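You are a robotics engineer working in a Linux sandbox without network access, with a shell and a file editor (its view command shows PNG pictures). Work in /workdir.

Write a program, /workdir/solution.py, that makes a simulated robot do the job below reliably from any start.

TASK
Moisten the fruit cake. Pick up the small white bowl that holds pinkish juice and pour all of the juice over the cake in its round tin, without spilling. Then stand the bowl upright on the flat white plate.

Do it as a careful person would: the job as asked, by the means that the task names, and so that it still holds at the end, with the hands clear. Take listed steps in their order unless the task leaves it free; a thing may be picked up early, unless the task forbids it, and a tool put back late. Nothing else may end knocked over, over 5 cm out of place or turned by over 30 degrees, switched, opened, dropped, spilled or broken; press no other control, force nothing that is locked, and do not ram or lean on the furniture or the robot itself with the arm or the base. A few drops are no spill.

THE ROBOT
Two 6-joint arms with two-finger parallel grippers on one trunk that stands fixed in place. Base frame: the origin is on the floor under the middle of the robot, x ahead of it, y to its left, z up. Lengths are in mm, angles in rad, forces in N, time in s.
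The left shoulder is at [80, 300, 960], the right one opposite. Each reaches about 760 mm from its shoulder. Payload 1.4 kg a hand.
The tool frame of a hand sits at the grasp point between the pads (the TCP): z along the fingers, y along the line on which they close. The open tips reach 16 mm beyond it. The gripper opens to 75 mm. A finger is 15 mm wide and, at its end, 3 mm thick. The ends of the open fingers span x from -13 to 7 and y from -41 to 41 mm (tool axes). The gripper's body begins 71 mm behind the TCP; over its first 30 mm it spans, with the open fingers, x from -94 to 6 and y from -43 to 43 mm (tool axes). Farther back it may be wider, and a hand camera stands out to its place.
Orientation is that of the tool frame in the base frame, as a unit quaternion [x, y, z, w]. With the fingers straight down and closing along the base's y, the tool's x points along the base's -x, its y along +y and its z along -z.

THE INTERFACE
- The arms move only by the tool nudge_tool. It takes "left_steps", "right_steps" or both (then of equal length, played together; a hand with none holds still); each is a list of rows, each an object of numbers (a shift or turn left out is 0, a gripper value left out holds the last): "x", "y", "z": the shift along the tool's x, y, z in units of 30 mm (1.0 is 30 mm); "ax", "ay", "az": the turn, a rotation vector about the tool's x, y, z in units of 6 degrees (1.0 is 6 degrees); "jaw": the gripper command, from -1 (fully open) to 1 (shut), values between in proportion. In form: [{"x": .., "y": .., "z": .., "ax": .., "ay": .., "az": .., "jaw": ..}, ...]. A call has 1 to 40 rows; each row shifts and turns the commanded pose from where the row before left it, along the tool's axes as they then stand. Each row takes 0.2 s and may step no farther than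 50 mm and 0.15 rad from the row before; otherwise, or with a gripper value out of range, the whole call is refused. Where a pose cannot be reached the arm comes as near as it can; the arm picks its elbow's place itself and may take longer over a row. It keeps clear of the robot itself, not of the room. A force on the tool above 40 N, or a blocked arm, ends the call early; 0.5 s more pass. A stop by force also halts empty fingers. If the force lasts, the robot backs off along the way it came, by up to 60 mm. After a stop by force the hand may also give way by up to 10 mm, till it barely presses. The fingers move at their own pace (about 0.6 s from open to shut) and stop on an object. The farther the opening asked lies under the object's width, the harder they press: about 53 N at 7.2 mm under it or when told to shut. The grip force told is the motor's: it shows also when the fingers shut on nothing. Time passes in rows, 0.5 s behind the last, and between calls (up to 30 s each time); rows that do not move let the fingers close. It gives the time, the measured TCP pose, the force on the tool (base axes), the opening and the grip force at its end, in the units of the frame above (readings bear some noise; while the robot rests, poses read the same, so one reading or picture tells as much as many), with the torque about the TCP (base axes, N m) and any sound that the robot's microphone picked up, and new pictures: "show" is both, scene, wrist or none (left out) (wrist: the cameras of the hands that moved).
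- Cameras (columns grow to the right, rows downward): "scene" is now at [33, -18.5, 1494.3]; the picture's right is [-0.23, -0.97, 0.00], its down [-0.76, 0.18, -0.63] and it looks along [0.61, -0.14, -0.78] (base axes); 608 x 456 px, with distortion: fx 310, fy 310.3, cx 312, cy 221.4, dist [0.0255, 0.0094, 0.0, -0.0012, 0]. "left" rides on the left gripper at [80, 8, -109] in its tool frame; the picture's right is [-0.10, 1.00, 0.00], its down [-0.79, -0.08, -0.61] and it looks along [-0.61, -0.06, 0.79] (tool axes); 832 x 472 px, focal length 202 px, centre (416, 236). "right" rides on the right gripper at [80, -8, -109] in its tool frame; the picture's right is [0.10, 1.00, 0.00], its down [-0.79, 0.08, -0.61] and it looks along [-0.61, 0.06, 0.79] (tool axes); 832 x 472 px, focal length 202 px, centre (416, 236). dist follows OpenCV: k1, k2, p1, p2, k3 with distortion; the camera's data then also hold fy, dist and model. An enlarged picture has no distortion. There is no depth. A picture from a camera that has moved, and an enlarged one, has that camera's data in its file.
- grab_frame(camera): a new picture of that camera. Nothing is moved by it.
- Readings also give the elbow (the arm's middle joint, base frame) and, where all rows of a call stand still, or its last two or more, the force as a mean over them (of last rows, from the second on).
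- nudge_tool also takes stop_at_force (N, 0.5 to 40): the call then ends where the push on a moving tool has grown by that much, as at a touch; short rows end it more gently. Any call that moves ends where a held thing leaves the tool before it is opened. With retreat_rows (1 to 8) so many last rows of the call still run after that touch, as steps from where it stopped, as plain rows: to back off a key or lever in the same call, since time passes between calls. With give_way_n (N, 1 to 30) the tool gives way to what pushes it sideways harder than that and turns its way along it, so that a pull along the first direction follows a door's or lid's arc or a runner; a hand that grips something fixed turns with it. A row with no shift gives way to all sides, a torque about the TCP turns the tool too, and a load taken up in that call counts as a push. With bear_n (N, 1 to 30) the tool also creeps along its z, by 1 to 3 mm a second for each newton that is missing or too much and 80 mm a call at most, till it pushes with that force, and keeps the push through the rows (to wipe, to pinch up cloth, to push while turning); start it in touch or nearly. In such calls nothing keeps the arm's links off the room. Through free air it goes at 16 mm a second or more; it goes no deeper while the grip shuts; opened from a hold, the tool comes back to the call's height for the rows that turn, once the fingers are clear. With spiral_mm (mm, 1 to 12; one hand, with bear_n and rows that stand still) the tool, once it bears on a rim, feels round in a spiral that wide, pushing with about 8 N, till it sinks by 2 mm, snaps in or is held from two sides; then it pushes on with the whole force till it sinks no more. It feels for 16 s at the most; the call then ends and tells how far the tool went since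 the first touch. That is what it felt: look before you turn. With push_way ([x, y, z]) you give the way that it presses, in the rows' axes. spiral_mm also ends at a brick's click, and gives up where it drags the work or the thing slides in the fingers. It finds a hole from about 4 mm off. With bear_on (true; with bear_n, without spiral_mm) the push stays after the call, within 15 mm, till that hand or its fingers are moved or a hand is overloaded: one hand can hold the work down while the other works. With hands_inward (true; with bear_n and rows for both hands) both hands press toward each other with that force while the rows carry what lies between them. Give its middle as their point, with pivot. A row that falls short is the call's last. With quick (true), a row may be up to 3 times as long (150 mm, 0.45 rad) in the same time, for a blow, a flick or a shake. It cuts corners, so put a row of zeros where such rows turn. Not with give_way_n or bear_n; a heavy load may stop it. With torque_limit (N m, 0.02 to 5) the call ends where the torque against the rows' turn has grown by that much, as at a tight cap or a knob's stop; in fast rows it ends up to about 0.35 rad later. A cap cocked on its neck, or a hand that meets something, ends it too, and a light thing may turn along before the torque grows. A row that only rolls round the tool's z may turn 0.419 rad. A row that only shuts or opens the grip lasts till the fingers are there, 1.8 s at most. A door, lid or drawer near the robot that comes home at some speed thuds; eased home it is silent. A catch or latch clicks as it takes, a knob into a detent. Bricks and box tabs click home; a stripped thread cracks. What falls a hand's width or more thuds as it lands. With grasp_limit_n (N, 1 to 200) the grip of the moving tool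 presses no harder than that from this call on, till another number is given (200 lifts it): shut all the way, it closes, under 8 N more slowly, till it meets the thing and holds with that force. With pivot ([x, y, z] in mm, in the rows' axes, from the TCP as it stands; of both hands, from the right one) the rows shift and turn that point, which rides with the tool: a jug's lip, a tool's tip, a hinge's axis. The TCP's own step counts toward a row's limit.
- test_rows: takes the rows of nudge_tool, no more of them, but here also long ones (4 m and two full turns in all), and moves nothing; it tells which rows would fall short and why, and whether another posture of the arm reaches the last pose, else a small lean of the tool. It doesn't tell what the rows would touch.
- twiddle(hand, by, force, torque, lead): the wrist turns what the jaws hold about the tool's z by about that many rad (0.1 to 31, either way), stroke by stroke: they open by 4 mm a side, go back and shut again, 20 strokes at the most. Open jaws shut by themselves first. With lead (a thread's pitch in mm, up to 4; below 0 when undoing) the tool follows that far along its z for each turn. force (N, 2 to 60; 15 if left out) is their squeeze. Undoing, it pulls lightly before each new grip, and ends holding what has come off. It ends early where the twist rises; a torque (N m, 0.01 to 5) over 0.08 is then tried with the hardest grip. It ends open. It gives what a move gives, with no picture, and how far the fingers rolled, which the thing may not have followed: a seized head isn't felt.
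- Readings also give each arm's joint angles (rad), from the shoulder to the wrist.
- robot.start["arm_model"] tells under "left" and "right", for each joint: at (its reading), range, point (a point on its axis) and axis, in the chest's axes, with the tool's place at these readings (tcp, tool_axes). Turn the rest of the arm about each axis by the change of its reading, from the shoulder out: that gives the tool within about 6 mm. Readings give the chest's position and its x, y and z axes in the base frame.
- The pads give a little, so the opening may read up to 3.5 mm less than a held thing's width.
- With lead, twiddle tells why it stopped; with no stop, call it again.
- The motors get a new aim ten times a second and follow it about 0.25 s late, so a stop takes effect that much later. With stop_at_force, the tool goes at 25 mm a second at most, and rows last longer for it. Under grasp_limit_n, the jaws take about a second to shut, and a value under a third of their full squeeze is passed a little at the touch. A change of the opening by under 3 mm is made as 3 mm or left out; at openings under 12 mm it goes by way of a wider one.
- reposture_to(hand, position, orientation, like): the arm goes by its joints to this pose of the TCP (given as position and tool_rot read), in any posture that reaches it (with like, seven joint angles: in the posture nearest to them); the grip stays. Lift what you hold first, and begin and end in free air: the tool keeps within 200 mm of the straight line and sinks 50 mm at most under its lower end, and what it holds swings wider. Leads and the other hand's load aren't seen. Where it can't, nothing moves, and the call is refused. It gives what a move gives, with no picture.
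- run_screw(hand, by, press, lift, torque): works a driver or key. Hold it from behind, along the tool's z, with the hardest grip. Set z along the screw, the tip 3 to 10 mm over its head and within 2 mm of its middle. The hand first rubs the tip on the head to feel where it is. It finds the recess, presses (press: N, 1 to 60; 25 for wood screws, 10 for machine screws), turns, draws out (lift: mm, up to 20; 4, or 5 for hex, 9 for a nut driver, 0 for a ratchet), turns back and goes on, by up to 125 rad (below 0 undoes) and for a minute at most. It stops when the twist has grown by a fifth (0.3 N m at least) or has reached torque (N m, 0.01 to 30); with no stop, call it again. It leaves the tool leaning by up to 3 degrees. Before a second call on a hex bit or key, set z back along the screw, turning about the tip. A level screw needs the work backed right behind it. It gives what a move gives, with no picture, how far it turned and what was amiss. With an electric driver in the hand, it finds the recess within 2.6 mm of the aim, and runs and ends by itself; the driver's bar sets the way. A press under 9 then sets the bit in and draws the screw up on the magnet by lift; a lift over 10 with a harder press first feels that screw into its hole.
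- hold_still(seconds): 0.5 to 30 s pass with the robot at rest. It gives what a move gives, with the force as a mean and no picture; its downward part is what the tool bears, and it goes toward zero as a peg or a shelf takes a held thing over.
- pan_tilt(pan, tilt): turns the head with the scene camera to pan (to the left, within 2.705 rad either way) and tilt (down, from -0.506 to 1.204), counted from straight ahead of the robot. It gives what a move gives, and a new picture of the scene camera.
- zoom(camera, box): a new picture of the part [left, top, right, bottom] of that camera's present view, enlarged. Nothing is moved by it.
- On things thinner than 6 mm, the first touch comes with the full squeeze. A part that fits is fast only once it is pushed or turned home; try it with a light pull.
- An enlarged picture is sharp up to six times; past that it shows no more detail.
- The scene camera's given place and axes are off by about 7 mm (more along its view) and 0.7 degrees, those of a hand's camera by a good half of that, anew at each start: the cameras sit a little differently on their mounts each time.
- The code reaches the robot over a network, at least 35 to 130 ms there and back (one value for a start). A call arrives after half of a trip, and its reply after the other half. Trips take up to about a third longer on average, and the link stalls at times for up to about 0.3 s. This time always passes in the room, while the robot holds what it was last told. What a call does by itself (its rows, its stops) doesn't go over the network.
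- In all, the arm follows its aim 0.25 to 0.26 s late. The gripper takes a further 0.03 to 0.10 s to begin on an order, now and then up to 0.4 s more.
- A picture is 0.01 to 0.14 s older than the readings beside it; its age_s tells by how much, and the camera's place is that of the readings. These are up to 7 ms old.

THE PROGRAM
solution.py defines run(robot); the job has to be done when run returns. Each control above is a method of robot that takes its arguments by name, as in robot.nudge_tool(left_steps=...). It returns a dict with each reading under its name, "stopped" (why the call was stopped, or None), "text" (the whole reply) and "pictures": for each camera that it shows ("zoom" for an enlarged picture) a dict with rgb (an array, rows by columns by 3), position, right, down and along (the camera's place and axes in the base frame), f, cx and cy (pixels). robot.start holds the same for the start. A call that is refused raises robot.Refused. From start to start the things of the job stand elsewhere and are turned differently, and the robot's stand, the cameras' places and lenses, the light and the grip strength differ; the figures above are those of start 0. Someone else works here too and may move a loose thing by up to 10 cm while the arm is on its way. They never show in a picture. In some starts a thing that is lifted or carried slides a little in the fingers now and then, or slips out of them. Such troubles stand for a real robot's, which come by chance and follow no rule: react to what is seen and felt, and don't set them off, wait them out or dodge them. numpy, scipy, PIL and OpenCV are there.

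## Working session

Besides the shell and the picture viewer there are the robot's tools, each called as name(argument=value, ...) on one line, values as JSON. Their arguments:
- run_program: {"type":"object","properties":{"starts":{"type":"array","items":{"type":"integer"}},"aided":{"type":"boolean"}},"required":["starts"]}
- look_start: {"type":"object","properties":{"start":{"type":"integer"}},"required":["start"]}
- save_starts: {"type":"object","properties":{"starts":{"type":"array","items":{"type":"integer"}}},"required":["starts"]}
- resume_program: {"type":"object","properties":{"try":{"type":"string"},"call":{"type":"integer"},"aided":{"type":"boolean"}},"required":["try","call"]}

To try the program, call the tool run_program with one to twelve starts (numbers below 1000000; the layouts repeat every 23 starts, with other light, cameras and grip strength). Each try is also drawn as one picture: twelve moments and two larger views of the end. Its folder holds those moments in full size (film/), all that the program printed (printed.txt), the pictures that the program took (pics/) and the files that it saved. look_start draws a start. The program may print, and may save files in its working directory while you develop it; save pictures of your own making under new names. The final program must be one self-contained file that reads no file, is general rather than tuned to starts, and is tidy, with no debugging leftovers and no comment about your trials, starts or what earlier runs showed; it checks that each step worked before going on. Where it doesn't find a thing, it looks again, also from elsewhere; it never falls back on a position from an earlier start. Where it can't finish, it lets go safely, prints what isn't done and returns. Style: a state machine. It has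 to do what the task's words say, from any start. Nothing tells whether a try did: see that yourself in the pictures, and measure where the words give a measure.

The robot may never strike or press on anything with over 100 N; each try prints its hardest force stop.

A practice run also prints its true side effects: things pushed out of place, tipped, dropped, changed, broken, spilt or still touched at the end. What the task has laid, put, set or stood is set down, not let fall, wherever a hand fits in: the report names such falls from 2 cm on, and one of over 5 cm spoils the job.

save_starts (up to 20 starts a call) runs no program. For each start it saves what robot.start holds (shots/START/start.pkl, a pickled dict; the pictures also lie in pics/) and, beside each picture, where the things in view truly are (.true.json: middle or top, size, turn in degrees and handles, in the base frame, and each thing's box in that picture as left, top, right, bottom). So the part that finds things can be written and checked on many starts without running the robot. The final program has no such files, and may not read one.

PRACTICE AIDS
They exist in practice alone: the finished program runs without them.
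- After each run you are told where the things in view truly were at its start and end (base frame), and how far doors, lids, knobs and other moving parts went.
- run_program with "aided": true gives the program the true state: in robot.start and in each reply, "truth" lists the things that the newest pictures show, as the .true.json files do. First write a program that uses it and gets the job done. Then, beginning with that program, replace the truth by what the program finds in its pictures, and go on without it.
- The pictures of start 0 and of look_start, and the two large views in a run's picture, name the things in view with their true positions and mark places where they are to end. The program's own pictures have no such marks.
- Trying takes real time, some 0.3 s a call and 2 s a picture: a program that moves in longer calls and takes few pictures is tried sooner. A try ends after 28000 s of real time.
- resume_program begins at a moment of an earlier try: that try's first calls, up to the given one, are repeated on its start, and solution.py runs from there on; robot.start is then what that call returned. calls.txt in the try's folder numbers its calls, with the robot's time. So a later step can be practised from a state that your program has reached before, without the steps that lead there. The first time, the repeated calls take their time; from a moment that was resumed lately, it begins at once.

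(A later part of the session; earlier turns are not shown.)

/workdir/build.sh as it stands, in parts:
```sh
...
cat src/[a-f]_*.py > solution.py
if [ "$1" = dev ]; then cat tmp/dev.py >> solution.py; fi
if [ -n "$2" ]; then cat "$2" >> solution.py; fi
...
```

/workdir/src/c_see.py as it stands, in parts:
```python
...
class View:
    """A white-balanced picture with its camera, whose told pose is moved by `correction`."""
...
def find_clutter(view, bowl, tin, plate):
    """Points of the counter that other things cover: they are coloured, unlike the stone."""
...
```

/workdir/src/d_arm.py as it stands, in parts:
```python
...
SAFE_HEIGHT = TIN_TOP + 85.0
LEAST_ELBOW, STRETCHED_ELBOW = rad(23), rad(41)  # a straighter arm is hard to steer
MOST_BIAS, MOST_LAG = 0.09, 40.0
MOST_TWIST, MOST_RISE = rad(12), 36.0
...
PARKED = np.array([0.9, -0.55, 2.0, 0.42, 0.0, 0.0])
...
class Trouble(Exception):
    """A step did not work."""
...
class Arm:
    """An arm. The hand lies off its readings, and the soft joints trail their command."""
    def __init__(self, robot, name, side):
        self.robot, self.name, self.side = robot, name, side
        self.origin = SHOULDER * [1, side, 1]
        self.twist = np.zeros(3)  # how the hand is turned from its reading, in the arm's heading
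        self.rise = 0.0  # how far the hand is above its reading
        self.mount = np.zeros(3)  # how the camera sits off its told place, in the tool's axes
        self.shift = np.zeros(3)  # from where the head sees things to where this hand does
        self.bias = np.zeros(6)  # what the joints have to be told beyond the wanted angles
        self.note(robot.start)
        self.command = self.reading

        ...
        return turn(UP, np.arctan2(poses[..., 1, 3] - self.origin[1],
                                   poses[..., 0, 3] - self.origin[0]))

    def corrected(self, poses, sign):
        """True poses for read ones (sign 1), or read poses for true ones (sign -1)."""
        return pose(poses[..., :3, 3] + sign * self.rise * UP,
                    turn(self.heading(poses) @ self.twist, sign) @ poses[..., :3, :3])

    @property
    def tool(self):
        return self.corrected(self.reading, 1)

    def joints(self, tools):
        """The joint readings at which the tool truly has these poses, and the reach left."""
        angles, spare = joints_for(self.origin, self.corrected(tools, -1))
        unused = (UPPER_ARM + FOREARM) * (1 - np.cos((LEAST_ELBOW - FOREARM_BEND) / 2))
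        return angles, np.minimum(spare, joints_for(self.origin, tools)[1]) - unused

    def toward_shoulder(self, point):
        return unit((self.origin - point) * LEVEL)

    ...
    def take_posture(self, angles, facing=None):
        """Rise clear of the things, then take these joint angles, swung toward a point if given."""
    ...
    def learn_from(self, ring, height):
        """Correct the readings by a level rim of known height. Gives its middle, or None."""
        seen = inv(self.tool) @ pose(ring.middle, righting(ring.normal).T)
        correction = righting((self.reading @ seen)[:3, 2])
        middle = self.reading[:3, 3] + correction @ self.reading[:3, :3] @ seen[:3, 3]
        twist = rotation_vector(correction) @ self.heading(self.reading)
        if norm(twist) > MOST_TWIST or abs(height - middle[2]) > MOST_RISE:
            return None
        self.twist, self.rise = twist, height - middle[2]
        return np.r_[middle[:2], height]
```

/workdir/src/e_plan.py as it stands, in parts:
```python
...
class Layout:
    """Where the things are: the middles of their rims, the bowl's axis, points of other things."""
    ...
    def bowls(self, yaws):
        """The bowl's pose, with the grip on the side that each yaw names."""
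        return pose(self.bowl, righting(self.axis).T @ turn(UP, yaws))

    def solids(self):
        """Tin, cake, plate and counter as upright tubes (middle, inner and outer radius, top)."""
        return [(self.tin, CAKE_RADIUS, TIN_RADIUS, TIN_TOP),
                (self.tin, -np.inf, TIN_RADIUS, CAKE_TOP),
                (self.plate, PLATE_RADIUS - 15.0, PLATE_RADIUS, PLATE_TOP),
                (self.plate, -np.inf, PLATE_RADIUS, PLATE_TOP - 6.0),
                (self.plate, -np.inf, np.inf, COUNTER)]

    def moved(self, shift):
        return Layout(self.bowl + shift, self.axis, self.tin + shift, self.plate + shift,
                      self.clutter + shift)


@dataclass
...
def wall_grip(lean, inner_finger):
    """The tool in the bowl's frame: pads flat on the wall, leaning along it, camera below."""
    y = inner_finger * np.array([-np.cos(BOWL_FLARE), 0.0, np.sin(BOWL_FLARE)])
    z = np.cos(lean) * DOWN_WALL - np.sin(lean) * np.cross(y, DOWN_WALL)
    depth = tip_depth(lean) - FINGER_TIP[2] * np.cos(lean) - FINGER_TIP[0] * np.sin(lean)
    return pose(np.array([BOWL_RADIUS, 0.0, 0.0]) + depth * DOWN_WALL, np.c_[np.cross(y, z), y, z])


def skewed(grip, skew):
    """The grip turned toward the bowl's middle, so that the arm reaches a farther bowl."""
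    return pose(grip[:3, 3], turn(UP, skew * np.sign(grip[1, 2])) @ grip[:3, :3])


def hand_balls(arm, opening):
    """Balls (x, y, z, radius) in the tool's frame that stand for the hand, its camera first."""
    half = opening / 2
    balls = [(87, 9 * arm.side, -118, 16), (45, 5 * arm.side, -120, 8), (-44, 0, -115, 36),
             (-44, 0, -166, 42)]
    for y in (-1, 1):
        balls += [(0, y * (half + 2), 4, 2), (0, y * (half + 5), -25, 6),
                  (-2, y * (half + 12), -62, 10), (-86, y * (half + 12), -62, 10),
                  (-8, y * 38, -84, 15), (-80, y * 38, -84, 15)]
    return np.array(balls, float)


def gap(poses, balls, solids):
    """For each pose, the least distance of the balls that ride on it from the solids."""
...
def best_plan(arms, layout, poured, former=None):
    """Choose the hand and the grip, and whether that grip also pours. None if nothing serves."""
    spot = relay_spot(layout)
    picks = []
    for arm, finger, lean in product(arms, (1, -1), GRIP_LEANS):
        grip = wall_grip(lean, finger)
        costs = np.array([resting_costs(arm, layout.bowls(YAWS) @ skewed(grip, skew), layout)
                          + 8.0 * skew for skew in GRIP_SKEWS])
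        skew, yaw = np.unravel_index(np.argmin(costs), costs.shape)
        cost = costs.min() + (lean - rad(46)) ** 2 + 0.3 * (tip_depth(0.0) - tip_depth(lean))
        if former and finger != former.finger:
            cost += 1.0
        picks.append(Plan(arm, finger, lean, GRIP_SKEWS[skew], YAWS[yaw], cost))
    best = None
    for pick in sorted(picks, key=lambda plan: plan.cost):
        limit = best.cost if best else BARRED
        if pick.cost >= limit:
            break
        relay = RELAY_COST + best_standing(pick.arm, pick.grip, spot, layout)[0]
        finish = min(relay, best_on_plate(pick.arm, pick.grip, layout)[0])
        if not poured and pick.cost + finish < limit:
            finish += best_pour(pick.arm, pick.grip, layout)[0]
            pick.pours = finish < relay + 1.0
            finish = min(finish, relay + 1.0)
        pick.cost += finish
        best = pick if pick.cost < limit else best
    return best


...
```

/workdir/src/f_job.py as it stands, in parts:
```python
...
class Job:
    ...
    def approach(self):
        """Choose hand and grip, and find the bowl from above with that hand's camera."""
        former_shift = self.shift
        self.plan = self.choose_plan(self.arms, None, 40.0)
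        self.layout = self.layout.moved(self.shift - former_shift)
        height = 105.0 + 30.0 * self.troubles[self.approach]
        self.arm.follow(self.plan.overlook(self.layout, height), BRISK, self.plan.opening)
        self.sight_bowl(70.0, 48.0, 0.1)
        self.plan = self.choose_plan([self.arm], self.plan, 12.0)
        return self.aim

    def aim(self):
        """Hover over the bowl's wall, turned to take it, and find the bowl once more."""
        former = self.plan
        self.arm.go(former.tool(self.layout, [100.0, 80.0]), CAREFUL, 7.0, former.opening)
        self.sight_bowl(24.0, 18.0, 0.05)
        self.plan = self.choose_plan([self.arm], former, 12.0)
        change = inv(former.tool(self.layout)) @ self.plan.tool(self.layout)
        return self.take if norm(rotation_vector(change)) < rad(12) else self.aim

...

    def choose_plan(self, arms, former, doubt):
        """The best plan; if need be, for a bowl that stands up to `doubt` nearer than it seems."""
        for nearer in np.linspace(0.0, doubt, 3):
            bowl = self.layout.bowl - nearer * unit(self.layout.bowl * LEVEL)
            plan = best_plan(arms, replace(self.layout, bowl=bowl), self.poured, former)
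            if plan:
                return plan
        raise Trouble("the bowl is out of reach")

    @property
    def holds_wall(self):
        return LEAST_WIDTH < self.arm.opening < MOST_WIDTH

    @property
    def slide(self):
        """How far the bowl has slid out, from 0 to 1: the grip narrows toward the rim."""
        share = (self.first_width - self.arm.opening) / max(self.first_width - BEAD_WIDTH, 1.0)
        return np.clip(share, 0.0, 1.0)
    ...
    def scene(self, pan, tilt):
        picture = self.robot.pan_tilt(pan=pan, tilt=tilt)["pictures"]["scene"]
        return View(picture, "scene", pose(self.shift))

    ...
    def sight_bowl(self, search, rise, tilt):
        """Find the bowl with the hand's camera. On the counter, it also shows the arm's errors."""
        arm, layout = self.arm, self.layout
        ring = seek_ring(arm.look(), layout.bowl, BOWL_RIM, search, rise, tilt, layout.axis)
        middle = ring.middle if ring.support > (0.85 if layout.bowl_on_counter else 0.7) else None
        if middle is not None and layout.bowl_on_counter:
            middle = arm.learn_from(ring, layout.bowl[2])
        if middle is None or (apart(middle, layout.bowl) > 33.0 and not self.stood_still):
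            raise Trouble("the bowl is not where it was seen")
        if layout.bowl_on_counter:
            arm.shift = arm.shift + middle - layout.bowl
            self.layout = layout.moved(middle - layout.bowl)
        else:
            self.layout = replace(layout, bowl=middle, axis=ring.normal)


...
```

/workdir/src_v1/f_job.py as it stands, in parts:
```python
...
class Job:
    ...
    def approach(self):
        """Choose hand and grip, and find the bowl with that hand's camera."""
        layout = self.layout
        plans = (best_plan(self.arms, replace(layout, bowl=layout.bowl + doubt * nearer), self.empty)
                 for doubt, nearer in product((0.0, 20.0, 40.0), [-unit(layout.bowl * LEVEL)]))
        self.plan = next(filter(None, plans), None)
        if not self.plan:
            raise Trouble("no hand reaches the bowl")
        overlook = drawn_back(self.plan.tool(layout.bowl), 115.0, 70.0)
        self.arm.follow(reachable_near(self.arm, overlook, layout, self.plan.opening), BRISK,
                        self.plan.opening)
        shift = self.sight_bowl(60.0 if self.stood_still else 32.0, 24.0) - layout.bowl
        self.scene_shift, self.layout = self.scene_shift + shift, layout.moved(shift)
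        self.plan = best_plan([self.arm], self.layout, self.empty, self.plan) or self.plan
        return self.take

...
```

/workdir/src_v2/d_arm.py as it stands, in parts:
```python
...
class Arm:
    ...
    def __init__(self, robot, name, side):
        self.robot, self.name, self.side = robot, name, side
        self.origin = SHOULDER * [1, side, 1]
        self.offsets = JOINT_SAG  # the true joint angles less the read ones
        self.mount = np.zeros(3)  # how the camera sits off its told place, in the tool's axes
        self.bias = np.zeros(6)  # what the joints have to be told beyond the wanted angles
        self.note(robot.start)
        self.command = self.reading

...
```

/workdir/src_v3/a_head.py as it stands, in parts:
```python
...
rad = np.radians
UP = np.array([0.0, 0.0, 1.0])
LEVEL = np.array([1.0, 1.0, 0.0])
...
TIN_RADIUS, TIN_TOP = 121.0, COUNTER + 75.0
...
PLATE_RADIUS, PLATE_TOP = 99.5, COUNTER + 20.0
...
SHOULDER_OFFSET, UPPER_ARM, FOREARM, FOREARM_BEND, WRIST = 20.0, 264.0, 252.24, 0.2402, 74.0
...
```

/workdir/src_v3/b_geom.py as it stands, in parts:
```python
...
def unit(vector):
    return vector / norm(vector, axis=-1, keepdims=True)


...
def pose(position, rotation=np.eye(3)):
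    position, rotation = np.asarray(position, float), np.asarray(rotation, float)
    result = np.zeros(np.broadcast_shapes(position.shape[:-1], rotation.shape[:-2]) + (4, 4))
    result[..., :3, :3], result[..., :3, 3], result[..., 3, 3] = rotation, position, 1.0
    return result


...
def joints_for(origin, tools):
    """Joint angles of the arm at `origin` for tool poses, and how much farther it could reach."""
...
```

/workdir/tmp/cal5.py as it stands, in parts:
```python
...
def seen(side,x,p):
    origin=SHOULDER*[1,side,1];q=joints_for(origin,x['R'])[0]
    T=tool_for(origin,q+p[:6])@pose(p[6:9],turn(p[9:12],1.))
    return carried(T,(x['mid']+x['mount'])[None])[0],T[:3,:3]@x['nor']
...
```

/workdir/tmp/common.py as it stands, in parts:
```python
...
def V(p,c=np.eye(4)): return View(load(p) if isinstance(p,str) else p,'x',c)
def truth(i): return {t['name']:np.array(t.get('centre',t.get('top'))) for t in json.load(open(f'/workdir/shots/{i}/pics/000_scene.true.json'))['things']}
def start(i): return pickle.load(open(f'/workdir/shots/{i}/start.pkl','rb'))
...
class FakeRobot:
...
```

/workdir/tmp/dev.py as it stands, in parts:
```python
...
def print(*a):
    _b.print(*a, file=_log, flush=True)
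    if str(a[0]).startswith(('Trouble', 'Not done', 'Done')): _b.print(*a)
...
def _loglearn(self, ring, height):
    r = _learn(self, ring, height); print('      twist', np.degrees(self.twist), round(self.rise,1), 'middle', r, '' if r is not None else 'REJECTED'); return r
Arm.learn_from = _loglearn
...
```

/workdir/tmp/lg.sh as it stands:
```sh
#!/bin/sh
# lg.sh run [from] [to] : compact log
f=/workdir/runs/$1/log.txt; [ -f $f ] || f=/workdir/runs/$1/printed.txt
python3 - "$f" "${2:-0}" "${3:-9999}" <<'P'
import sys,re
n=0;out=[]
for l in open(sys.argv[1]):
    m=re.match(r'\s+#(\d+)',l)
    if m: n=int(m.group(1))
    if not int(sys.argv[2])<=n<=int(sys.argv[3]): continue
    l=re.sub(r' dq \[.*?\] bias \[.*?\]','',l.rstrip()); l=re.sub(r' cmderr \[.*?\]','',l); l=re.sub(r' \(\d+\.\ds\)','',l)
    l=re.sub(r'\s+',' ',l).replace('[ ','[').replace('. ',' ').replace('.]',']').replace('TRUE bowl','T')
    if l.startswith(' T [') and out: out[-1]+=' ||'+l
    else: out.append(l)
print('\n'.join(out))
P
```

View /workdir/tmp/o.png

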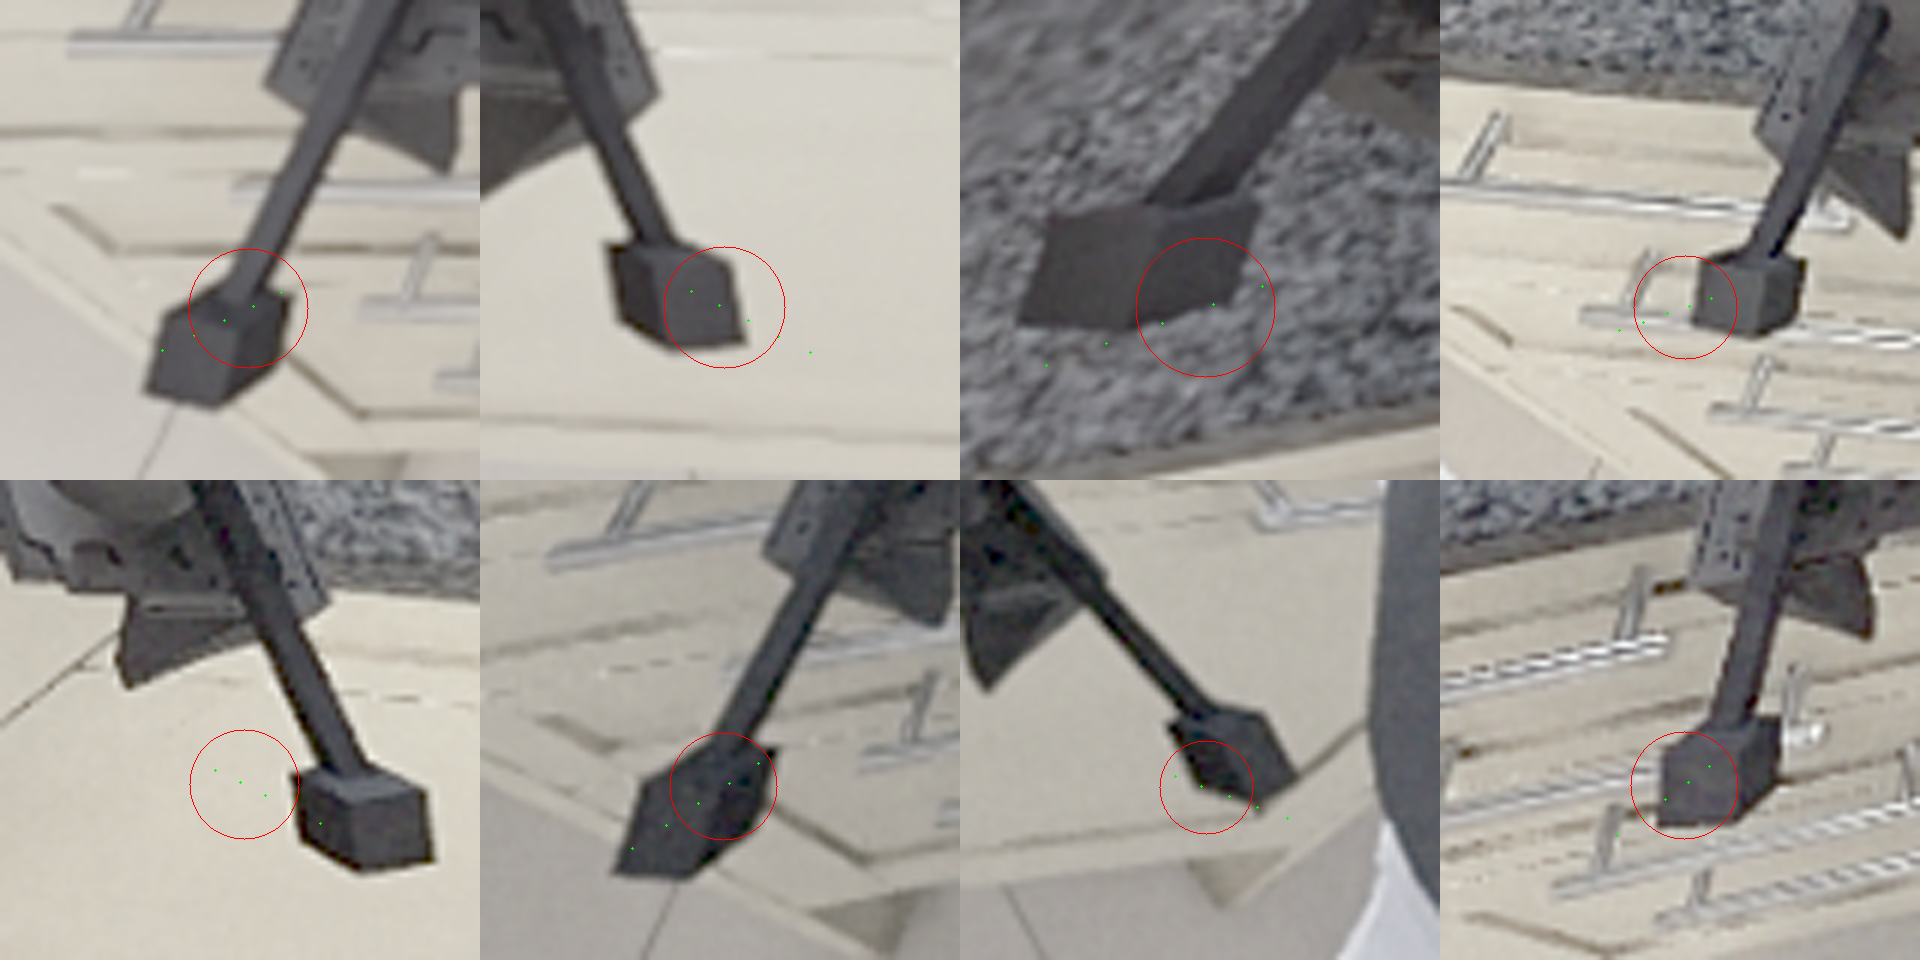

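```bash
cd /workdir; sh tmp/lg.sh 022_start175 20 | cut -c1-170; sh tmp/lg.sh 022_start152 7 11 | cut -c1-170;  sh tmp/lg.sh 022_start152 18 40 | cut -c1-170
```

```text
 #20 l 11r t=54.6 at [681.5 51.2 970.4] spare 2 w 44.6 F 3
 TRUE MOVED side plate [510 226 918] -> [509 228 910]
== survey
 #21 l 9r t=57.0 at [638.6 68.4 1043.3] spare 3 w 44.6 F 2
 #22 l 21r t=61.8 at [267.7 562.4 1163.6] spare 190 w 75.1 F 1
 #23 pan_tilt {'pan': 0.0, 'tilt': 0.85} t=62.9
 seek_ring: R118 [608.7 -242.6 972.9] off [-23.3 5.4 -2.1] tilt [-0.3 -0.1] sup 1.00
 find_plate: [528.1 234.3 920 ]
 #24 zoom {'camera': 'scene', 'box': [248, 137, 337, 203]} t=None
 seek_ring: R52 [743.8 40.4 955 ] off [-6.5 -28.5 16.8] tilt [-0.1 -0 ] sup 0.26
 juice_share: 0.182 wall 0.78
 #25 zoom {'camera': 'scene', 'box': [247, 127, 335, 193]} t=None
 seek_ring: R52 [784.6 73.6 946.7] off [7.3 -0.5 -6.5] tilt [0.3 0.2] sup 1.00
 juice_share: 0.160 wall 1.00
== approach
 best_plan: None
 best_plan: left finger 1 lean 63 skew 20 yaw 200 pours False cost 15.59
 #27 reposture_to (array([606.6, 122.8, 1018.8]), array([607.3, 124.4, 1017.8]), None) t=74.3
 #27 l 20r t=74.3 at [607.3 124.4 1029.8] spare 1 w 52.9 F 4
 #28 l 1r t=75.1 at [609.9 123.2 1040.5] spare 1 w 52.9 F 3
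 seek_ring: R52 [753.2 85.7 889.1] off [-30.3 12.2 -58.4] tilt [6 -2.9] sup 1.00
 twist [1.9 -6.8 0 ] 12.0 middle None REJECTED
Trouble in approach: the bowl is not where it was seen
== recover
== survey
 #29 l 4r t=78.1 at [599.5 127.4 1050.8] spare 1 w 52.9 F 3
 #31 reposture_to (array([268 , 562.1, 1161.3]), array([267.6, 562.2, 1152.5]), None) t=83.8
 #31 l 19r t=83.8 at [267.6 562.2 1164.5] spare 191 w 75.1 F 4
 #32 pan_tilt {'pan': 0.0, 'tilt': 0.85} t=84.8
 seek_ring: R118 [609.2 -242.8 972.4] off [-22.8 5.2 -2.6] tilt [-0.4 -0.1] sup 1.00
 find_plate: [528.2 234.3 920 ]
 #33 zoom {'camera': 'scene', 'box': [248, 137, 337, 203]} t=None
 seek_ring: R52 [748.5 40.3 951.7] off [-1.8 -28.6 13.6] tilt [-0.3 -0.5] sup 0.23
 juice_share: 0.176 wall 0.78
 #34 zoom {'camera': 'scene', 'box': [247, 128, 335, 193]} t=None
 seek_ring: R52 [785.4 73.7 946.2] off [8 -0.4 -7 ] tilt [0.3 0.2] sup 1.00
 juice_share: 0.161 wall 1.00
== approach
 best_plan: None
 best_plan: left finger 1 lean 63 skew 20 yaw 200 pours False cost 15.60
 #35 l 19r t=94.8 at [588.5 131.8 1049.2] spare 2 w 52.9 F 7
 #36 l 1r t=95.5 at [590.9 130.8 1046.2] spare 2 w 52.9 F 10
 seek_ring: R52 [810 86.1 924.1] off [26.3 12.6 -23.4] tilt [-1.7 2.4] sup 0.74
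Trouble in approach: the bowl is not where it was seen
== recover
== survey
 #37 l 4r t=98.9 at [584.4 133.7 1053.2] spare 2 w 52.9 F 2
 #38 l 19r t=103.5 at [267.3 561.6 1153.9] spare 194 w 75.1 F 7
 #39 pan_tilt {'pan': 0.0, 'tilt': 0.85} t=104.6
 seek_ring: R118 [608.6 -242.5 973 ] off [-23.4 5.5 -2 ] tilt [-0.3 -0.1] sup 1.00
 find_plate: [528.1 234.3 920 ]
 #40 zoom {'camera': 'scene', 'box': [248, 137, 337, 203]} t=None
 seek_ring: R52 [747.8 40.5 951.7] off [-2.4 -28.4 13.6] tilt [-0.1 -0.4] sup 0.27
 juice_share: 0.182 wall 0.78
 #41 zoom {'camera': 'scene', 'box': [247, 128, 335, 193]} t=None
 seek_ring: R52 [785.3 73.7 946.2] off [8.2 -0.4 -7 ] tilt [0.3 0.2] sup 1.00
 juice_share: 0.161 wall 1.00
== approach
 best_plan: None
 best_plan: left finger 1 lean 63 skew 20 yaw 200 pours False cost 15.58
 #42 l 19r t=114.9 at [570.9 139.3 1074.3] spare 2 w 52.9 F 4
 #43 l 1r t=115.7 at [574.1 138.1 1074.8] spare 2 w 52.9 F 10
 seek_ring: R52 [754.6 86.2 906 ] off [-29.1 12.6 -41.5] tilt [3.7 -1.8] sup 1.00
 twist [1.9 -6.8 0 ] 12.0 middle None REJECTED
Trouble in approach: the bowl is not where it was seen
== recover
== survey
 #44 l 19r t=121.2 at [266.6 560.9 1163.9] spare 191 w 75.1 F 3
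 #45 pan_tilt {'pan': 0.0, 'tilt': 0.85} t=122.2
 seek_ring: R118 [608.7 -242.6 972.9] off [-23.3 5.4 -2.1] tilt [-0.4 -0.2] sup 1.00
 find_plate: [528.2 234.3 920 ]
 #46 zoom {'camera': 'scene', 'box': [248, 137, 337, 203]} t=None
 seek_ring: R52 [748.4 86.7 931.5] off [-1.8 17.8 -6.7] tilt [2.2 -0.9] sup 0.21
 juice_share: 0.241 wall 0.55
 #47 zoom {'camera': 'scene', 'box': [247, 128, 335, 193]} t=None
 seek_ring: R52 [785.1 73.7 946.4] off [7.6 -0.6 -6.6] tilt [0.3 0.2] sup 1.00
 juice_share: 0.161 wall 1.00
== give_up
== recover
== survey
Not done: the juice has not been poured over the cake.
Not done: the bowl does not stand upright on the plate.
 #7 pan_tilt {'pan': 0.0, 'tilt': 0.85} t=17.8
 seek_ring: R118 [591 -246.4 953.1] off [7 1.6 -21.9] tilt [0.5 -0.4] sup 1.00
 find_plate: [495.8 226.3 920 ]
 #8 zoom {'camera': 'scene', 'box': [252, 132, 345, 202]} t=None
 seek_ring: R52 [749.5 39.2 928.9] off [21 0.3 -17.8] tilt [0.9 -0.4] sup 1.00
 juice_share: 0.262 wall 1.00
== approach
 best_plan: right finger -1 lean 60 skew 12 yaw 160 pours True cost 6.72
 #9 r 22r t=27.9 at [567.8 -15.3 1048.8] spare 10 w 49.0 F 5
 #10 r 1r t=28.7 at [567.9 -15.4 1048.4] spare 10 w 49.0 F 1
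 seek_ring: R52 [750.4 44 963.7] off [24.3 6.1 16.2] tilt [-3.1 1.4] sup 1.00
 twist [2.8 2 0 ] -8.1 middle [745.7 46.2 947.5]
 best_plan: right finger -1 lean 63 skew 40 yaw 180 pours True cost 16.48
== aim
 #11 r 15r t=34.0 at [666.8 23.7 1030.7] spare 14 w 61.0 F 1
 #18 r 9r t=56.6 at [650.3 29.9 1049.6] spare 15 w 4.6 F 5 || T [693 6 1032] tilt 12 | est [695.7 10.3 1036.5] tilt 21
== carry_to_cake
 #19 r 15r t=60.4 at [573.1 -133.1 1054.1] spare 45 w 4.6 F 2 || T [593 -178 1038] tilt 6 | est [598.3 -174.5 1037.9] tilt 2
 #20 r 4r t=61.8 at [569.1 -138.5 1051.4] spare 45 w 4.6 F 4 || T [588 -183 1036] tilt 8 | est [593.5 -180.5 1035.5] tilt 1
 #21 r 1r t=62.6 at [569 -138.5 1051.5] spare 45 w 4.6 F 4 || T [588 -183 1036] tilt 8 | est [593.4 -180.5 1035.6] tilt 1
 still_there: True R118 off [-13.4 -8 -2 ] flat [-15.8 -7.2 0 ] sup 0.48
== pour
 #22 r 2r t=64.3 at [566.9 -140.3 1050.9] spare 45 w 4.6 F 9 || T [586 -185 1035] tilt 8 | est [591.1 -182.4 1034.9] tilt 1
 #23 r 35r t=72.0 at [586.5 -175.6 1090.9] spare 112 w 4.2 F 6 || T [604 -188 1050] tilt 54 | est [606.2 -192.7 1046.9] tilt 57
 #24 r 35r t=79.6 at [566.3 -230 1114.3] spare 221 w 4.1 F 2 || T [600 -216 1084] tilt 96 | est [598.8 -223.2 1075.4] tilt 99
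 #25 hold_still {'seconds': 2.5} t=82.7 || T [600 -216 1083] tilt 96 | est [598.8 -223.2 1075.4] tilt 99
 #26 r 28r t=88.9 at [566.6 -142.4 1068.2] spare 44 w 4.1 F 5 || T [589 -189 1052] tilt 3 | est [591.5 -185.5 1049.4] tilt 2
 #27 r 6r t=90.8 at [567.2 -138.9 1055.9] spare 45 w 4.1 F 4 || T [589 -186 1041] tilt 5 | est [591.9 -182.3 1037.6] tilt 0
== inspect
 #28 pan_tilt {'pan': 0.0, 'tilt': 0.85} t=91.9 || T [589 -186 1041] tilt 5 | est [591.9 -182.3 1037.6] tilt 0
 best_showing: [546.8 -182.3 1072.6] tilt 20
 #29 r 21r t=96.8 at [500.3 -198 1050 ] spare 106 w 3.8 F 2 || T [551 -189 1052] tilt 23 | est [552.3 -187.5 1046.5] tilt 20
 #30 zoom {'camera': 'scene', 'box': [338, 137, 464, 231]} t=None || T [551 -189 1052] tilt 23 | est [553.5 -187.7 1044.5] tilt 20
 seek_ring: R52 [571.2 -181.6 1056 ] off [24.7 2.7 -10.1] tilt [-17.7 11.8] sup 0.78
 juice_share: 0.001 wall 0.85
== carry_to_plate
== carry_to_counter
== set_down
 #31 r 18r t=101.9 at [505 44.1 1052.7] spare 34 w 3.5 F 9 || T [553 25 1034] tilt 3 | est [552.7 26.4 1033.1] tilt 1
 #32 r 9r t=104.4 at [501.9 44.4 985.6] spare 68 w 3.5 F 6 || T [549 24 966] tilt 3 | est [549.7 26.1 963.4] tilt 2
 #33 r 4r t=105.8 at [503.4 45.5 988 ] spare 68 w 3.5 F 3 || T [551 26 969] tilt 3 | est [551.4 27.4 966.1] tilt 1
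 #34 r 4r t=107.2 at [503.9 46 994.8] spare 69 w 3.5 F 2 || T [551 27 976] tilt 3 | est [552.3 28.3 973.4] tilt 0
 #35 r 7r t=109.2 at [505 46.7 975.5] spare 81 w 3.5 F 5 || T [553 28 957] tilt 4 | est [553.5 29.1 954.3] tilt 1
 #36 r 4r t=110.7 at [503.4 46.4 967.3] spare 85 w 3.5 F 4 || T [551 29 949] tilt 3 | est [551.9 29.2 945.8] tilt 1
 #37 r 4r t=112.1 at [503.1 47.9 963.2] spare 88 w 3.5 F 1 || T [551 29 945] tilt 4 | est [551.7 30.7 941.9] tilt 1
 #38 r 2r t=113.1 at [502.8 47.6 961.8] spare 89 w 3.5 F 3 || T [551 29 944] tilt 4 | est [551.4 30.5 940.4] tilt 1
 #39 r 2r t=114.1 at [502.9 46.6 957.8] spare 91 w 3.5 F 4 || T [551 29 940] tilt 4 | est [551.5 29.3 936.5] tilt 1
 #40 r 2r t=115.1 at [502.8 47.2 955 ] spare 93 w 3.5 F 2 || T [551 29 937] tilt 4 | est [551.4 30 933.8] tilt 1
```

```bash
cd /workdir; python3 - <<'E'
def sub(f,a,b,n=1):
    s=open(f).read(); assert s.count(a)>=1,(f,a); assert n==0 or s.count(a)==n,(f,a,s.count(a)); open(f,'w').write(s.replace(a,b))
J='src/f_job.py';P='src/e_plan.py';A='src/d_arm.py';C='src/c_see.py'
sub(A,'rad(23), rad(41)','rad(29), rad(41)')
sub(A,'''        self.rise = 0.0  # how far the hand is above its reading
''','''        self.offset = np.zeros(3)  # where the hand lies from its reading, as the head sees things
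''')
sub(A,'''        self.shift = np.zeros(3)  # from where the head sees things to where this hand does
''','')
sub(A,'poses[..., :3, 3] + sign * self.rise * UP,','poses[..., :3, 3] + sign * self.offset,')
sub(A,'''        unused = (UPPER_ARM + FOREARM) * (1 - np.cos((LEAST_ELBOW - FOREARM_BEND) / 2))
        return angles, np.minimum(spare, joints_for(self.origin, tools)[1]) - unused
''','''        return angles, spare - UNUSED_REACH
''')
sub(A,'MOST_BIAS, MOST_LAG =','UNUSED_REACH = (UPPER_ARM + FOREARM) * (1 - np.cos((LEAST_ELBOW - FOREARM_BEND) / 2))\nMOST_BIAS, MOST_LAG =')
sub(A,'''        self.twist, self.rise = twist, height - middle[2]
        return np.r_[middle[:2], height]
''','''        self.twist, self.offset[2] = twist, height - middle[2]
        return middle + self.offset
''')
sub(P,'''
    def moved(self, shift):
        return Layout(self.bowl + shift, self.axis, self.tin + shift, self.plate + shift,
                      self.clutter + shift)
''','')
sub(P,'''    balls = [(87, 9 * arm.side, -118, 16), (45, 5 * arm.side, -120, 8), (-44, 0, -115, 36),
             (-44, 0, -166, 42)]''','''    balls = [(85, 9 * arm.side, -115, 14), (95, 10 * arm.side, -128, 15),
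             (45, 5 * arm.side, -120, 8), (-44, 0, -115, 36), (-44, 0, -166, 42)]''')
sub(P,'''        if former and finger != former.finger:
            cost += 1.0
''','''        if former:
            cost += 3.0 if arm is not former.arm else float(finger != former.finger)
''')
sub(J,'''        former_shift = self.shift
        self.plan = self.choose_plan(self.arms, None, 40.0)
        self.layout = self.layout.moved(self.shift - former_shift)
''','''        self.plan = self.choose_plan(None, 40.0)
''')
sub(J,'''        self.plan = self.choose_plan([self.arm], self.plan, 12.0)
        return self.aim
''','''        return self.aim if self.keeps_hand() else self.approach
''')
sub(J,'''        self.plan = self.choose_plan([self.arm], former, 12.0)
        change''','''        if not self.keeps_hand():
            return self.approach
        change''')
sub(J,'''    @property
    def shift(self):
        return self.arm.shift if self.plan else np.zeros(3)

''','')
sub(J,'def choose_plan(self, arms, former, doubt):','def choose_plan(self, former, doubt):')
sub(J,'best_plan(arms, replace','best_plan(self.arms, replace')
sub(J,'''        raise Trouble("the bowl is out of reach")
''','''        raise Trouble("the bowl is out of reach")

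    def keeps_hand(self):
        """Plan anew with what the hand has seen. If the other hand now serves better, park."""
        arm = self.arm
        self.plan = self.choose_plan(self.plan, 12.0)
        if self.arm is not arm:
            arm.take_posture(PARKED)
        return self.arm is arm
''')
sub(J,'View(picture, "scene", pose(self.shift))','View(picture, "scene", np.eye(4))')
sub(J,'''            arm.shift = arm.shift + middle - layout.bowl
            self.layout = layout.moved(middle - layout.bowl)
''','''            arm.offset += layout.bowl - middle
''')
sub('tmp/dev.py','round(self.rise,1)','self.offset')
E
cat tmp/t8.py; ./build.sh dev
```

```text
exec(open('tmp/common.py').read())
r=FakeRobot(0);arms=[Arm(r,'left',1.),Arm(r,'right',-1.)]
def lowest(a,A,B,L,op=44):
    q=np.linspace(a.joints(A)[0],a.joints(B)[0],40);T=tool_for(a.origin,q)
    return gap(T,hand_balls(a,op),L.solids()).min()
for i in range(23):
    T=truth(i);v=V(start(i)['pictures']['scene'])
    L=Layout(np.r_[T['small bowl'][:2],947.5],UP,np.r_[T['cake tin'][:2],TIN_TOP],np.r_[T['side plate'][:2],PLATE_TOP],None);L.clutter=find_clutter(v,L.bowl,L.tin,L.plate)
    t0=time.time();p=best_plan(arms,L,False)
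    if p is None: print(i,'NONE');continue
    a=p.arm
    park=tool_for(a.origin,PARKED*[a.side,1,1,1,1,1])
    G=p.tool(L);look=p.overlook(L,105.);cam=carried(look,np.array([[80.,0,-109]]))[0]-L.bowl
    o=f"{i} {a.name} f{np.sign(p.grip[1,2]):.0f} lean {abs(np.degrees(np.arcsin(p.grip[1,2]))):.0f} skew {np.degrees(p.skew):.0f} pours {p.pours} cost {p.cost:.1f} | cam {norm(cam[:2]):.0f},{cam[2]:.0f} c {hand_cost(a,look,L,44):.1f} gap {lowest(a,park,look,L):.0f} desc spare {a.joints(p.tool(L,[100,60,30.,0]))[1]}"
    top=climb(a,p.grip,G@inv(p.grip),L)
    o+=f" climb {hand_cost(a,top@p.grip,L).max():.1f}"
    c,pp=best_pour(a,p.grip,L);cur=top[-1]
    if p.pours:
        b=pour_bowls(*pp,0.);o+=f" >cake {hand_cost(a,sweep(a,cur,b)@p.grip,L).max():.1f} pour {c:.1f}";cur=b
        s=best_showing(a,p.grip,b,L,v.position);o+=f" show {None if s is None else round(np.degrees(tilt_of(s[:3,2])))}";cur=b if s is None else s
    c,rest=best_on_plate(a,p.grip,L)
    if c<BARRED and p.pours:
        w=climb(a,p.grip,rest,L);ov=reachable_near(a,drawn_back(w[-1]@p.grip,0,70),L,3)@inv(p.grip)
        o+=f" >plate {hand_cost(a,sweep(a,cur,ov)@p.grip,L).max():.1f} back {apart(ov[:3,3],w[-1][:3,3]):.0f} rest {c:.1f}"
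    else: o+=f" relay {relay_spot(L)}"
    print(o,f"{time.time()-t0:.1f}s")
1432 solution.py
```

```bash
cd /workdir; cat > tmp/t19.py <<'E'
exec(open('tmp/common.py').read())
r=FakeRobot(0);arms=[Arm(r,'left',1.),Arm(r,'right',-1.)]
i=14;T=truth(i);v=V(start(i)['pictures']['scene'])
L=Layout(np.r_[T['small bowl'][:2],947.5],UP,np.r_[T['cake tin'][:2],TIN_TOP],np.r_[T['side plate'][:2],PLATE_TOP],None);L.clutter=find_clutter(v,L.bowl,L.tin,L.plate)
def show():
  for a in arms:
    for near in (0,6,12):
        l=replace(L,bowl=L.bowl-near*unit(L.bowl*LEVEL));p=best_plan([a],l,False)
        print(a.name,near,p and f"finger {p.finger} lean {np.degrees(p.lean):.0f} skew {np.degrees(p.skew):.0f} yaw {np.degrees(p.yaw):.0f} pours {p.pours} cost {p.cost:.2f} gaps {[round(float(gap(p.tool(l),hand_balls(a,44),[s]))) for s in l.solids()]} spare {a.joints(p.tool(l))[1]:.0f}")
show()
arms[0].twist=rad([1.7,-7.3,0]);arms[0].offset=np.array([-20,-6,13.5]);arms[1].twist=rad([2.3,1.5,0]);arms[1].offset=np.array([-3.7,-4,-11.9])
show()
E
python3 tmp/t19.py; python3 tmp/t8.py | cut -c1-220
```

```text
left 0 finger 1 lean 57 skew 12 yaw 205 pours False cost 10.02 gaps [108, 120, 22, 24, 15] spare 0
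left 6 finger 1 lean 57 skew 12 yaw 205 pours False cost 9.10 gaps [106, 119, 17, 20, 15] spare 6
left 12 finger 1 lean 57 skew 0 yaw 215 pours False cost 8.09 gaps [101, 114, 22, 24, 15] spare 4
right 0 None
right 6 None
right 12 finger -1 lean 60 skew 34 yaw 175 pours True cost 13.68 gaps [19, 19, 120, 122, 7] spare -0
left 0 None
left 6 None
left 12 None
right 0 None
right 6 None
right 12 None
0 right f1 lean 46 skew 0 pours True cost 0.6 | cam 206,127 c 0.0 gap 72 desc spare [147.1 160.2 166.6 169.9] climb 0.0 >cake 0.0 pour 0.1 show 25 >plate 0.0 back 70 rest 0.4 1.3s
1 right f-1 lean 54 skew 0 pours True cost 0.6 | cam 249,127 c 0.3 gap 95 desc spare [28.8 30.8 29.7 26.3] climb 0.5 >cake 0.5 pour 0.1 show 19 >plate 0.0 back 70 rest 0.4 0.4s
2 right f-1 lean 54 skew 0 pours True cost 0.7 | cam 249,127 c 0.1 gap 91 desc spare [23.  25.5 24.8 21.9] climb 0.5 >cake 0.5 pour 0.1 show 17 >plate 0.0 back 70 rest 0.4 0.7s
3 right f-1 lean 46 skew 0 pours True cost 0.7 | cam 206,127 c 0.0 gap 83 desc spare [134.4 147.6 154.3 158.1] climb 0.0 >cake 0.0 pour 0.1 show 19 >plate 0.0 back 70 rest 0.4 1.3s
4 right f-1 lean 54 skew 0 pours True cost 0.6 | cam 206,127 c 0.0 gap 86 desc spare [148.1 157.9 161.9 162.8] climb 0.0 >cake 0.0 pour 0.1 show 20 >plate 0.0 back 70 rest 0.4 1.6s
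5 right f-1 lean 54 skew 0 pours True cost 0.8 | cam 233,127 c 0.2 gap 120 desc spare [48.9 51.9 51.3 48.5] climb 0.3 >cake 0.3 pour 0.3 show 25 >plate 0.1 back 70 rest 0.4 1.4s
6 left f1 lean 54 skew 0 pours True cost 0.7 | cam 206,127 c 0.0 gap 125 desc spare [173.4 185.9 191.7 194.1] climb 0.0 >cake 0.0 pour 0.2 show 15 >plate 0.1 back 70 rest 0.4 1.0s
7 right f1 lean 50 skew 0 pours True cost 0.6 | cam 206,127 c 0.0 gap 69 desc spare [162.7 175.9 182.3 185.4] climb 0.0 >cake 0.0 pour 0.1 show 24 >plate 0.0 back 70 rest 0.4 1.3s
8 right f1 lean 50 skew 0 pours True cost 0.6 | cam 222,127 c 0.0 gap 60 desc spare [41.2 45.1 45.4 43.3] climb 0.8 >cake 0.8 pour 0.1 show 26 >plate 0.0 back 70 rest 0.4 0.9s
9 right f-1 lean 57 skew 0 pours True cost 2.8 | cam 269,127 c 1.7 gap 82 desc spare [14.9 15.5 13.4  9.1] climb 1.8 >cake 0.4 pour 0.1 show 25 >plate 0.0 back 70 rest 0.8 1.5s
10 right f1 lean 50 skew 0 pours True cost 0.6 | cam 206,127 c 0.0 gap 61 desc spare [102.9 110.9 113.8 114. ] climb 0.0 >cake 0.0 pour 0.1 show 26 >plate 0.0 back 70 rest 0.4 1.3s
11 right f1 lean 46 skew 0 pours True cost 0.6 | cam 206,127 c 0.0 gap 65 desc spare [148.  161.1 167.6 171. ] climb 0.0 >cake 0.0 pour 0.1 show 21 >plate 0.0 back 70 rest 0.4 1.4s
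12 right f-1 lean 57 skew 0 pours True cost 1.7 | cam 271,127 c 0.5 gap 86 desc spare [20.6 21.3 19.3 15. ] climb 1.0 >cake 0.3 pour 0.1 show 23 >plate 0.0 back 70 rest 0.5 1.4s
13 right f-1 lean 50 skew 0 pours True cost 0.7 | cam 206,127 c 0.0 gap 118 desc spare [135.2 145.5 149.9 151.3] climb 0.0 >cake 0.0 pour 0.2 show 24 >plate 0.3 back 70 rest 0.4 1.7s
14 left f1 lean 49 skew 12 pours False cost 10.0 | cam 279,127 c 0.9 gap 126 desc spare [5.2 6.2 4.4 0.5] climb 3.2 relay [542.2  22.2 947.5] 0.8s
15 left f1 lean 50 skew 0 pours False cost 5.1 | cam 233,127 c 0.3 gap 126 desc spare [30.4 33.6 33.3 30.7] climb 0.7 relay [579.5  43.5 947.5] 1.1s
16 right f-1 lean 50 skew 0 pours True cost 0.6 | cam 206,127 c 0.0 gap 82 desc spare [164.9 178.3 184.8 188.1] climb 0.0 >cake 0.0 pour 0.1 show 19 >plate 0.0 back 70 rest 0.4 1.0s
17 right f-1 lean 46 skew 0 pours True cost 0.6 | cam 206,127 c 0.0 gap 84 desc spare [135.6 147.4 153.  155.6] climb 0.0 >cake 0.0 pour 0.1 show 25 >plate 0.0 back 70 rest 0.4 0.9s
18 right f1 lean 46 skew 0 pours True cost 0.6 | cam 206,127 c 0.0 gap 70 desc spare [130.4 141.7 146.9 149.3] climb 0.0 >cake 0.0 pour 0.1 show 20 >plate 0.0 back 70 rest 0.4 1.0s
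19 right f-1 lean 50 skew 0 pours True cost 0.6 | cam 240,127 c 0.1 gap 89 desc spare [24.4 27.3 26.9 24.2] climb 0.6 >cake 0.6 pour 0.1 show 24 >plate 0.0 back 70 rest 0.4 0.9s
20 left f1 lean 57 skew 0 pours True cost 2.8 | cam 260,127 c 0.8 gap 126 desc spare [10.4 12.4 11.3  8.1] climb 1.8 >cake 0.7 pour 0.4 show 12 >plate 0.1 back 70 rest 0.5 0.3s
21 right f-1 lean 50 skew 0 pours True cost 0.6 | cam 206,127 c 0.0 gap 82 desc spare [ 91.3  99.4 102.5 102.9] climb 0.0 >cake 0.0 pour 0.1 show 20 >plate 0.0 back 70 rest 0.4 0.9s
22 right f-1 lean 46 skew 0 pours True cost 0.6 | cam 223,127 c 0.1 gap 92 desc spare [24.6 28.6 28.9 27.1] climb 0.8 >cake 0.8 pour 0.1 show 25 >plate 0.0 back 70 rest 0.4 0.8s
```

```bash
cd /workdir; cat > tmp/t19.py <<'E'
exec(open('tmp/common.py').read())
r=FakeRobot(0);arms=[Arm(r,'left',1.),Arm(r,'right',-1.)]
i=14;T=truth(i);v=V(start(i)['pictures']['scene'])
L=Layout(np.r_[T['small bowl'][:2],947.5],UP,np.r_[T['cake tin'][:2],TIN_TOP],np.r_[T['side plate'][:2],PLATE_TOP],None);L.clutter=find_clutter(v,L.bowl,L.tin,L.plate)
arms[0].twist=rad([1.7,-7.3,0]);arms[0].offset=np.array([-20,-6,13.5]);arms[1].twist=rad([2.3,1.5,0]);arms[1].offset=np.array([-3.7,-4,-11.9])
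Y=rad(np.arange(0,360,2.))
for a in arms:
  for f in (1,-1):
    for lean in (57,60,63,66):
        o=f"{a.name} f{f} lean {lean}: "
        for sk in (20,27,34,40,46):
            t=L.bowls(Y)@skewed(wall_grip(rad(lean),f),rad(sk)); j,sp=a.joints(t); b=hand_balls(a,44); S=L.solids()
            g=gap(t,b,S[:-1]);gc=gap(t,b,S[-1:]); ok=(g>8)&(abs(j[:,5])<1.9)
            k=np.argmax(np.where(ok,sp,-999)); o+=f"| sk{sk} sp {sp[k]:.0f} y{np.degrees(Y[k]):.0f} g{g[k]:.0f} "
        print(o,f'counter {gc[k]:.1f}')
E
python3 tmp/t19.py
```

```text
left f1 lean 57: | sk20 sp -34 y196 g17 | sk27 sp -31 y192 g12 | sk34 sp -28 y184 g9 | sk40 sp -27 y176 g9 | sk46 sp -28 y168 g11  counter 14.9
left f1 lean 60: | sk20 sp -26 y198 g17 | sk27 sp -22 y192 g12 | sk34 sp -20 y184 g9 | sk40 sp -19 y176 g9 | sk46 sp -20 y168 g11  counter 7.0
left f1 lean 63: | sk20 sp -17 y200 g16 | sk27 sp -13 y194 g11 | sk34 sp -11 y184 g9 | sk40 sp -10 y176 g10 | sk46 sp -10 y170 g8  counter 4.9
left f1 lean 66: | sk20 sp -8 y200 g17 | sk27 sp -4 y194 g12 | sk34 sp -2 y186 g8 | sk40 sp -2 y176 g10 | sk46 sp -1 y170 g9  counter 2.9
left f-1 lean 57: | sk20 sp -35 y122 g74 | sk27 sp -31 y128 g73 | sk34 sp -29 y134 g72 | sk40 sp -27 y138 g69 | sk46 sp -25 y144 g71  counter 6.7
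left f-1 lean 60: | sk20 sp -26 y122 g74 | sk27 sp -23 y126 g71 | sk34 sp -20 y132 g70 | sk40 sp -18 y138 g71 | sk46 sp -16 y142 g68  counter -1.1
left f-1 lean 63: | sk20 sp -17 y120 g72 | sk27 sp -14 y126 g71 | sk34 sp -11 y132 g70 | sk40 sp -9 y136 g67 | sk46 sp -7 y140 g64  counter -3.2
left f-1 lean 66: | sk20 sp -9 y118 g69 | sk27 sp -5 y124 g67 | sk34 sp -2 y130 g66 | sk40 sp 1 y134 g62 | sk46 sp 3 y140 g65  counter -5.3
right f1 lean 57: | sk20 sp -26 y242 g71 | sk27 sp -23 y236 g71 | sk34 sp -21 y232 g70 | sk40 sp -19 y226 g72 | sk46 sp -17 y222 g71  counter 6.7
right f1 lean 60: | sk20 sp -19 y244 g69 | sk27 sp -16 y238 g69 | sk34 sp -13 y234 g65 | sk40 sp -11 y228 g67 | sk46 sp -9 y224 g66  counter -1.1
right f1 lean 63: | sk20 sp -11 y246 g65 | sk27 sp -8 y240 g65 | sk34 sp -5 y234 g65 | sk40 sp -3 y230 g63 | sk46 sp -1 y224 g66  counter -3.2
right f1 lean 66: | sk20 sp -4 y246 g65 | sk27 sp 0 y240 g65 | sk34 sp 3 y236 g61 | sk40 sp 6 y230 g64 | sk46 sp 8 y226 g62  counter -5.3
right f-1 lean 57: | sk20 sp -27 y170 g19 | sk27 sp -24 y174 g17 | sk34 sp -21 y180 g13 | sk40 sp -20 y184 g12 | sk46 sp -18 y188 g10  counter 14.9
right f-1 lean 60: | sk20 sp -20 y168 g21 | sk27 sp -16 y174 g17 | sk34 sp -14 y178 g16 | sk40 sp -12 y184 g11 | sk46 sp -10 y188 g10  counter 7.0
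right f-1 lean 63: | sk20 sp -12 y166 g24 | sk27 sp -8 y172 g19 | sk34 sp -5 y178 g15 | sk40 sp -3 y182 g13 | sk46 sp -1 y186 g12  counter 4.9
right f-1 lean 66: | sk20 sp -5 y166 g24 | sk27 sp -1 y170 g22 | sk34 sp 3 y176 g18 | sk40 sp 5 y182 g13 | sk46 sp 7 y186 g11  counter 2.9
```

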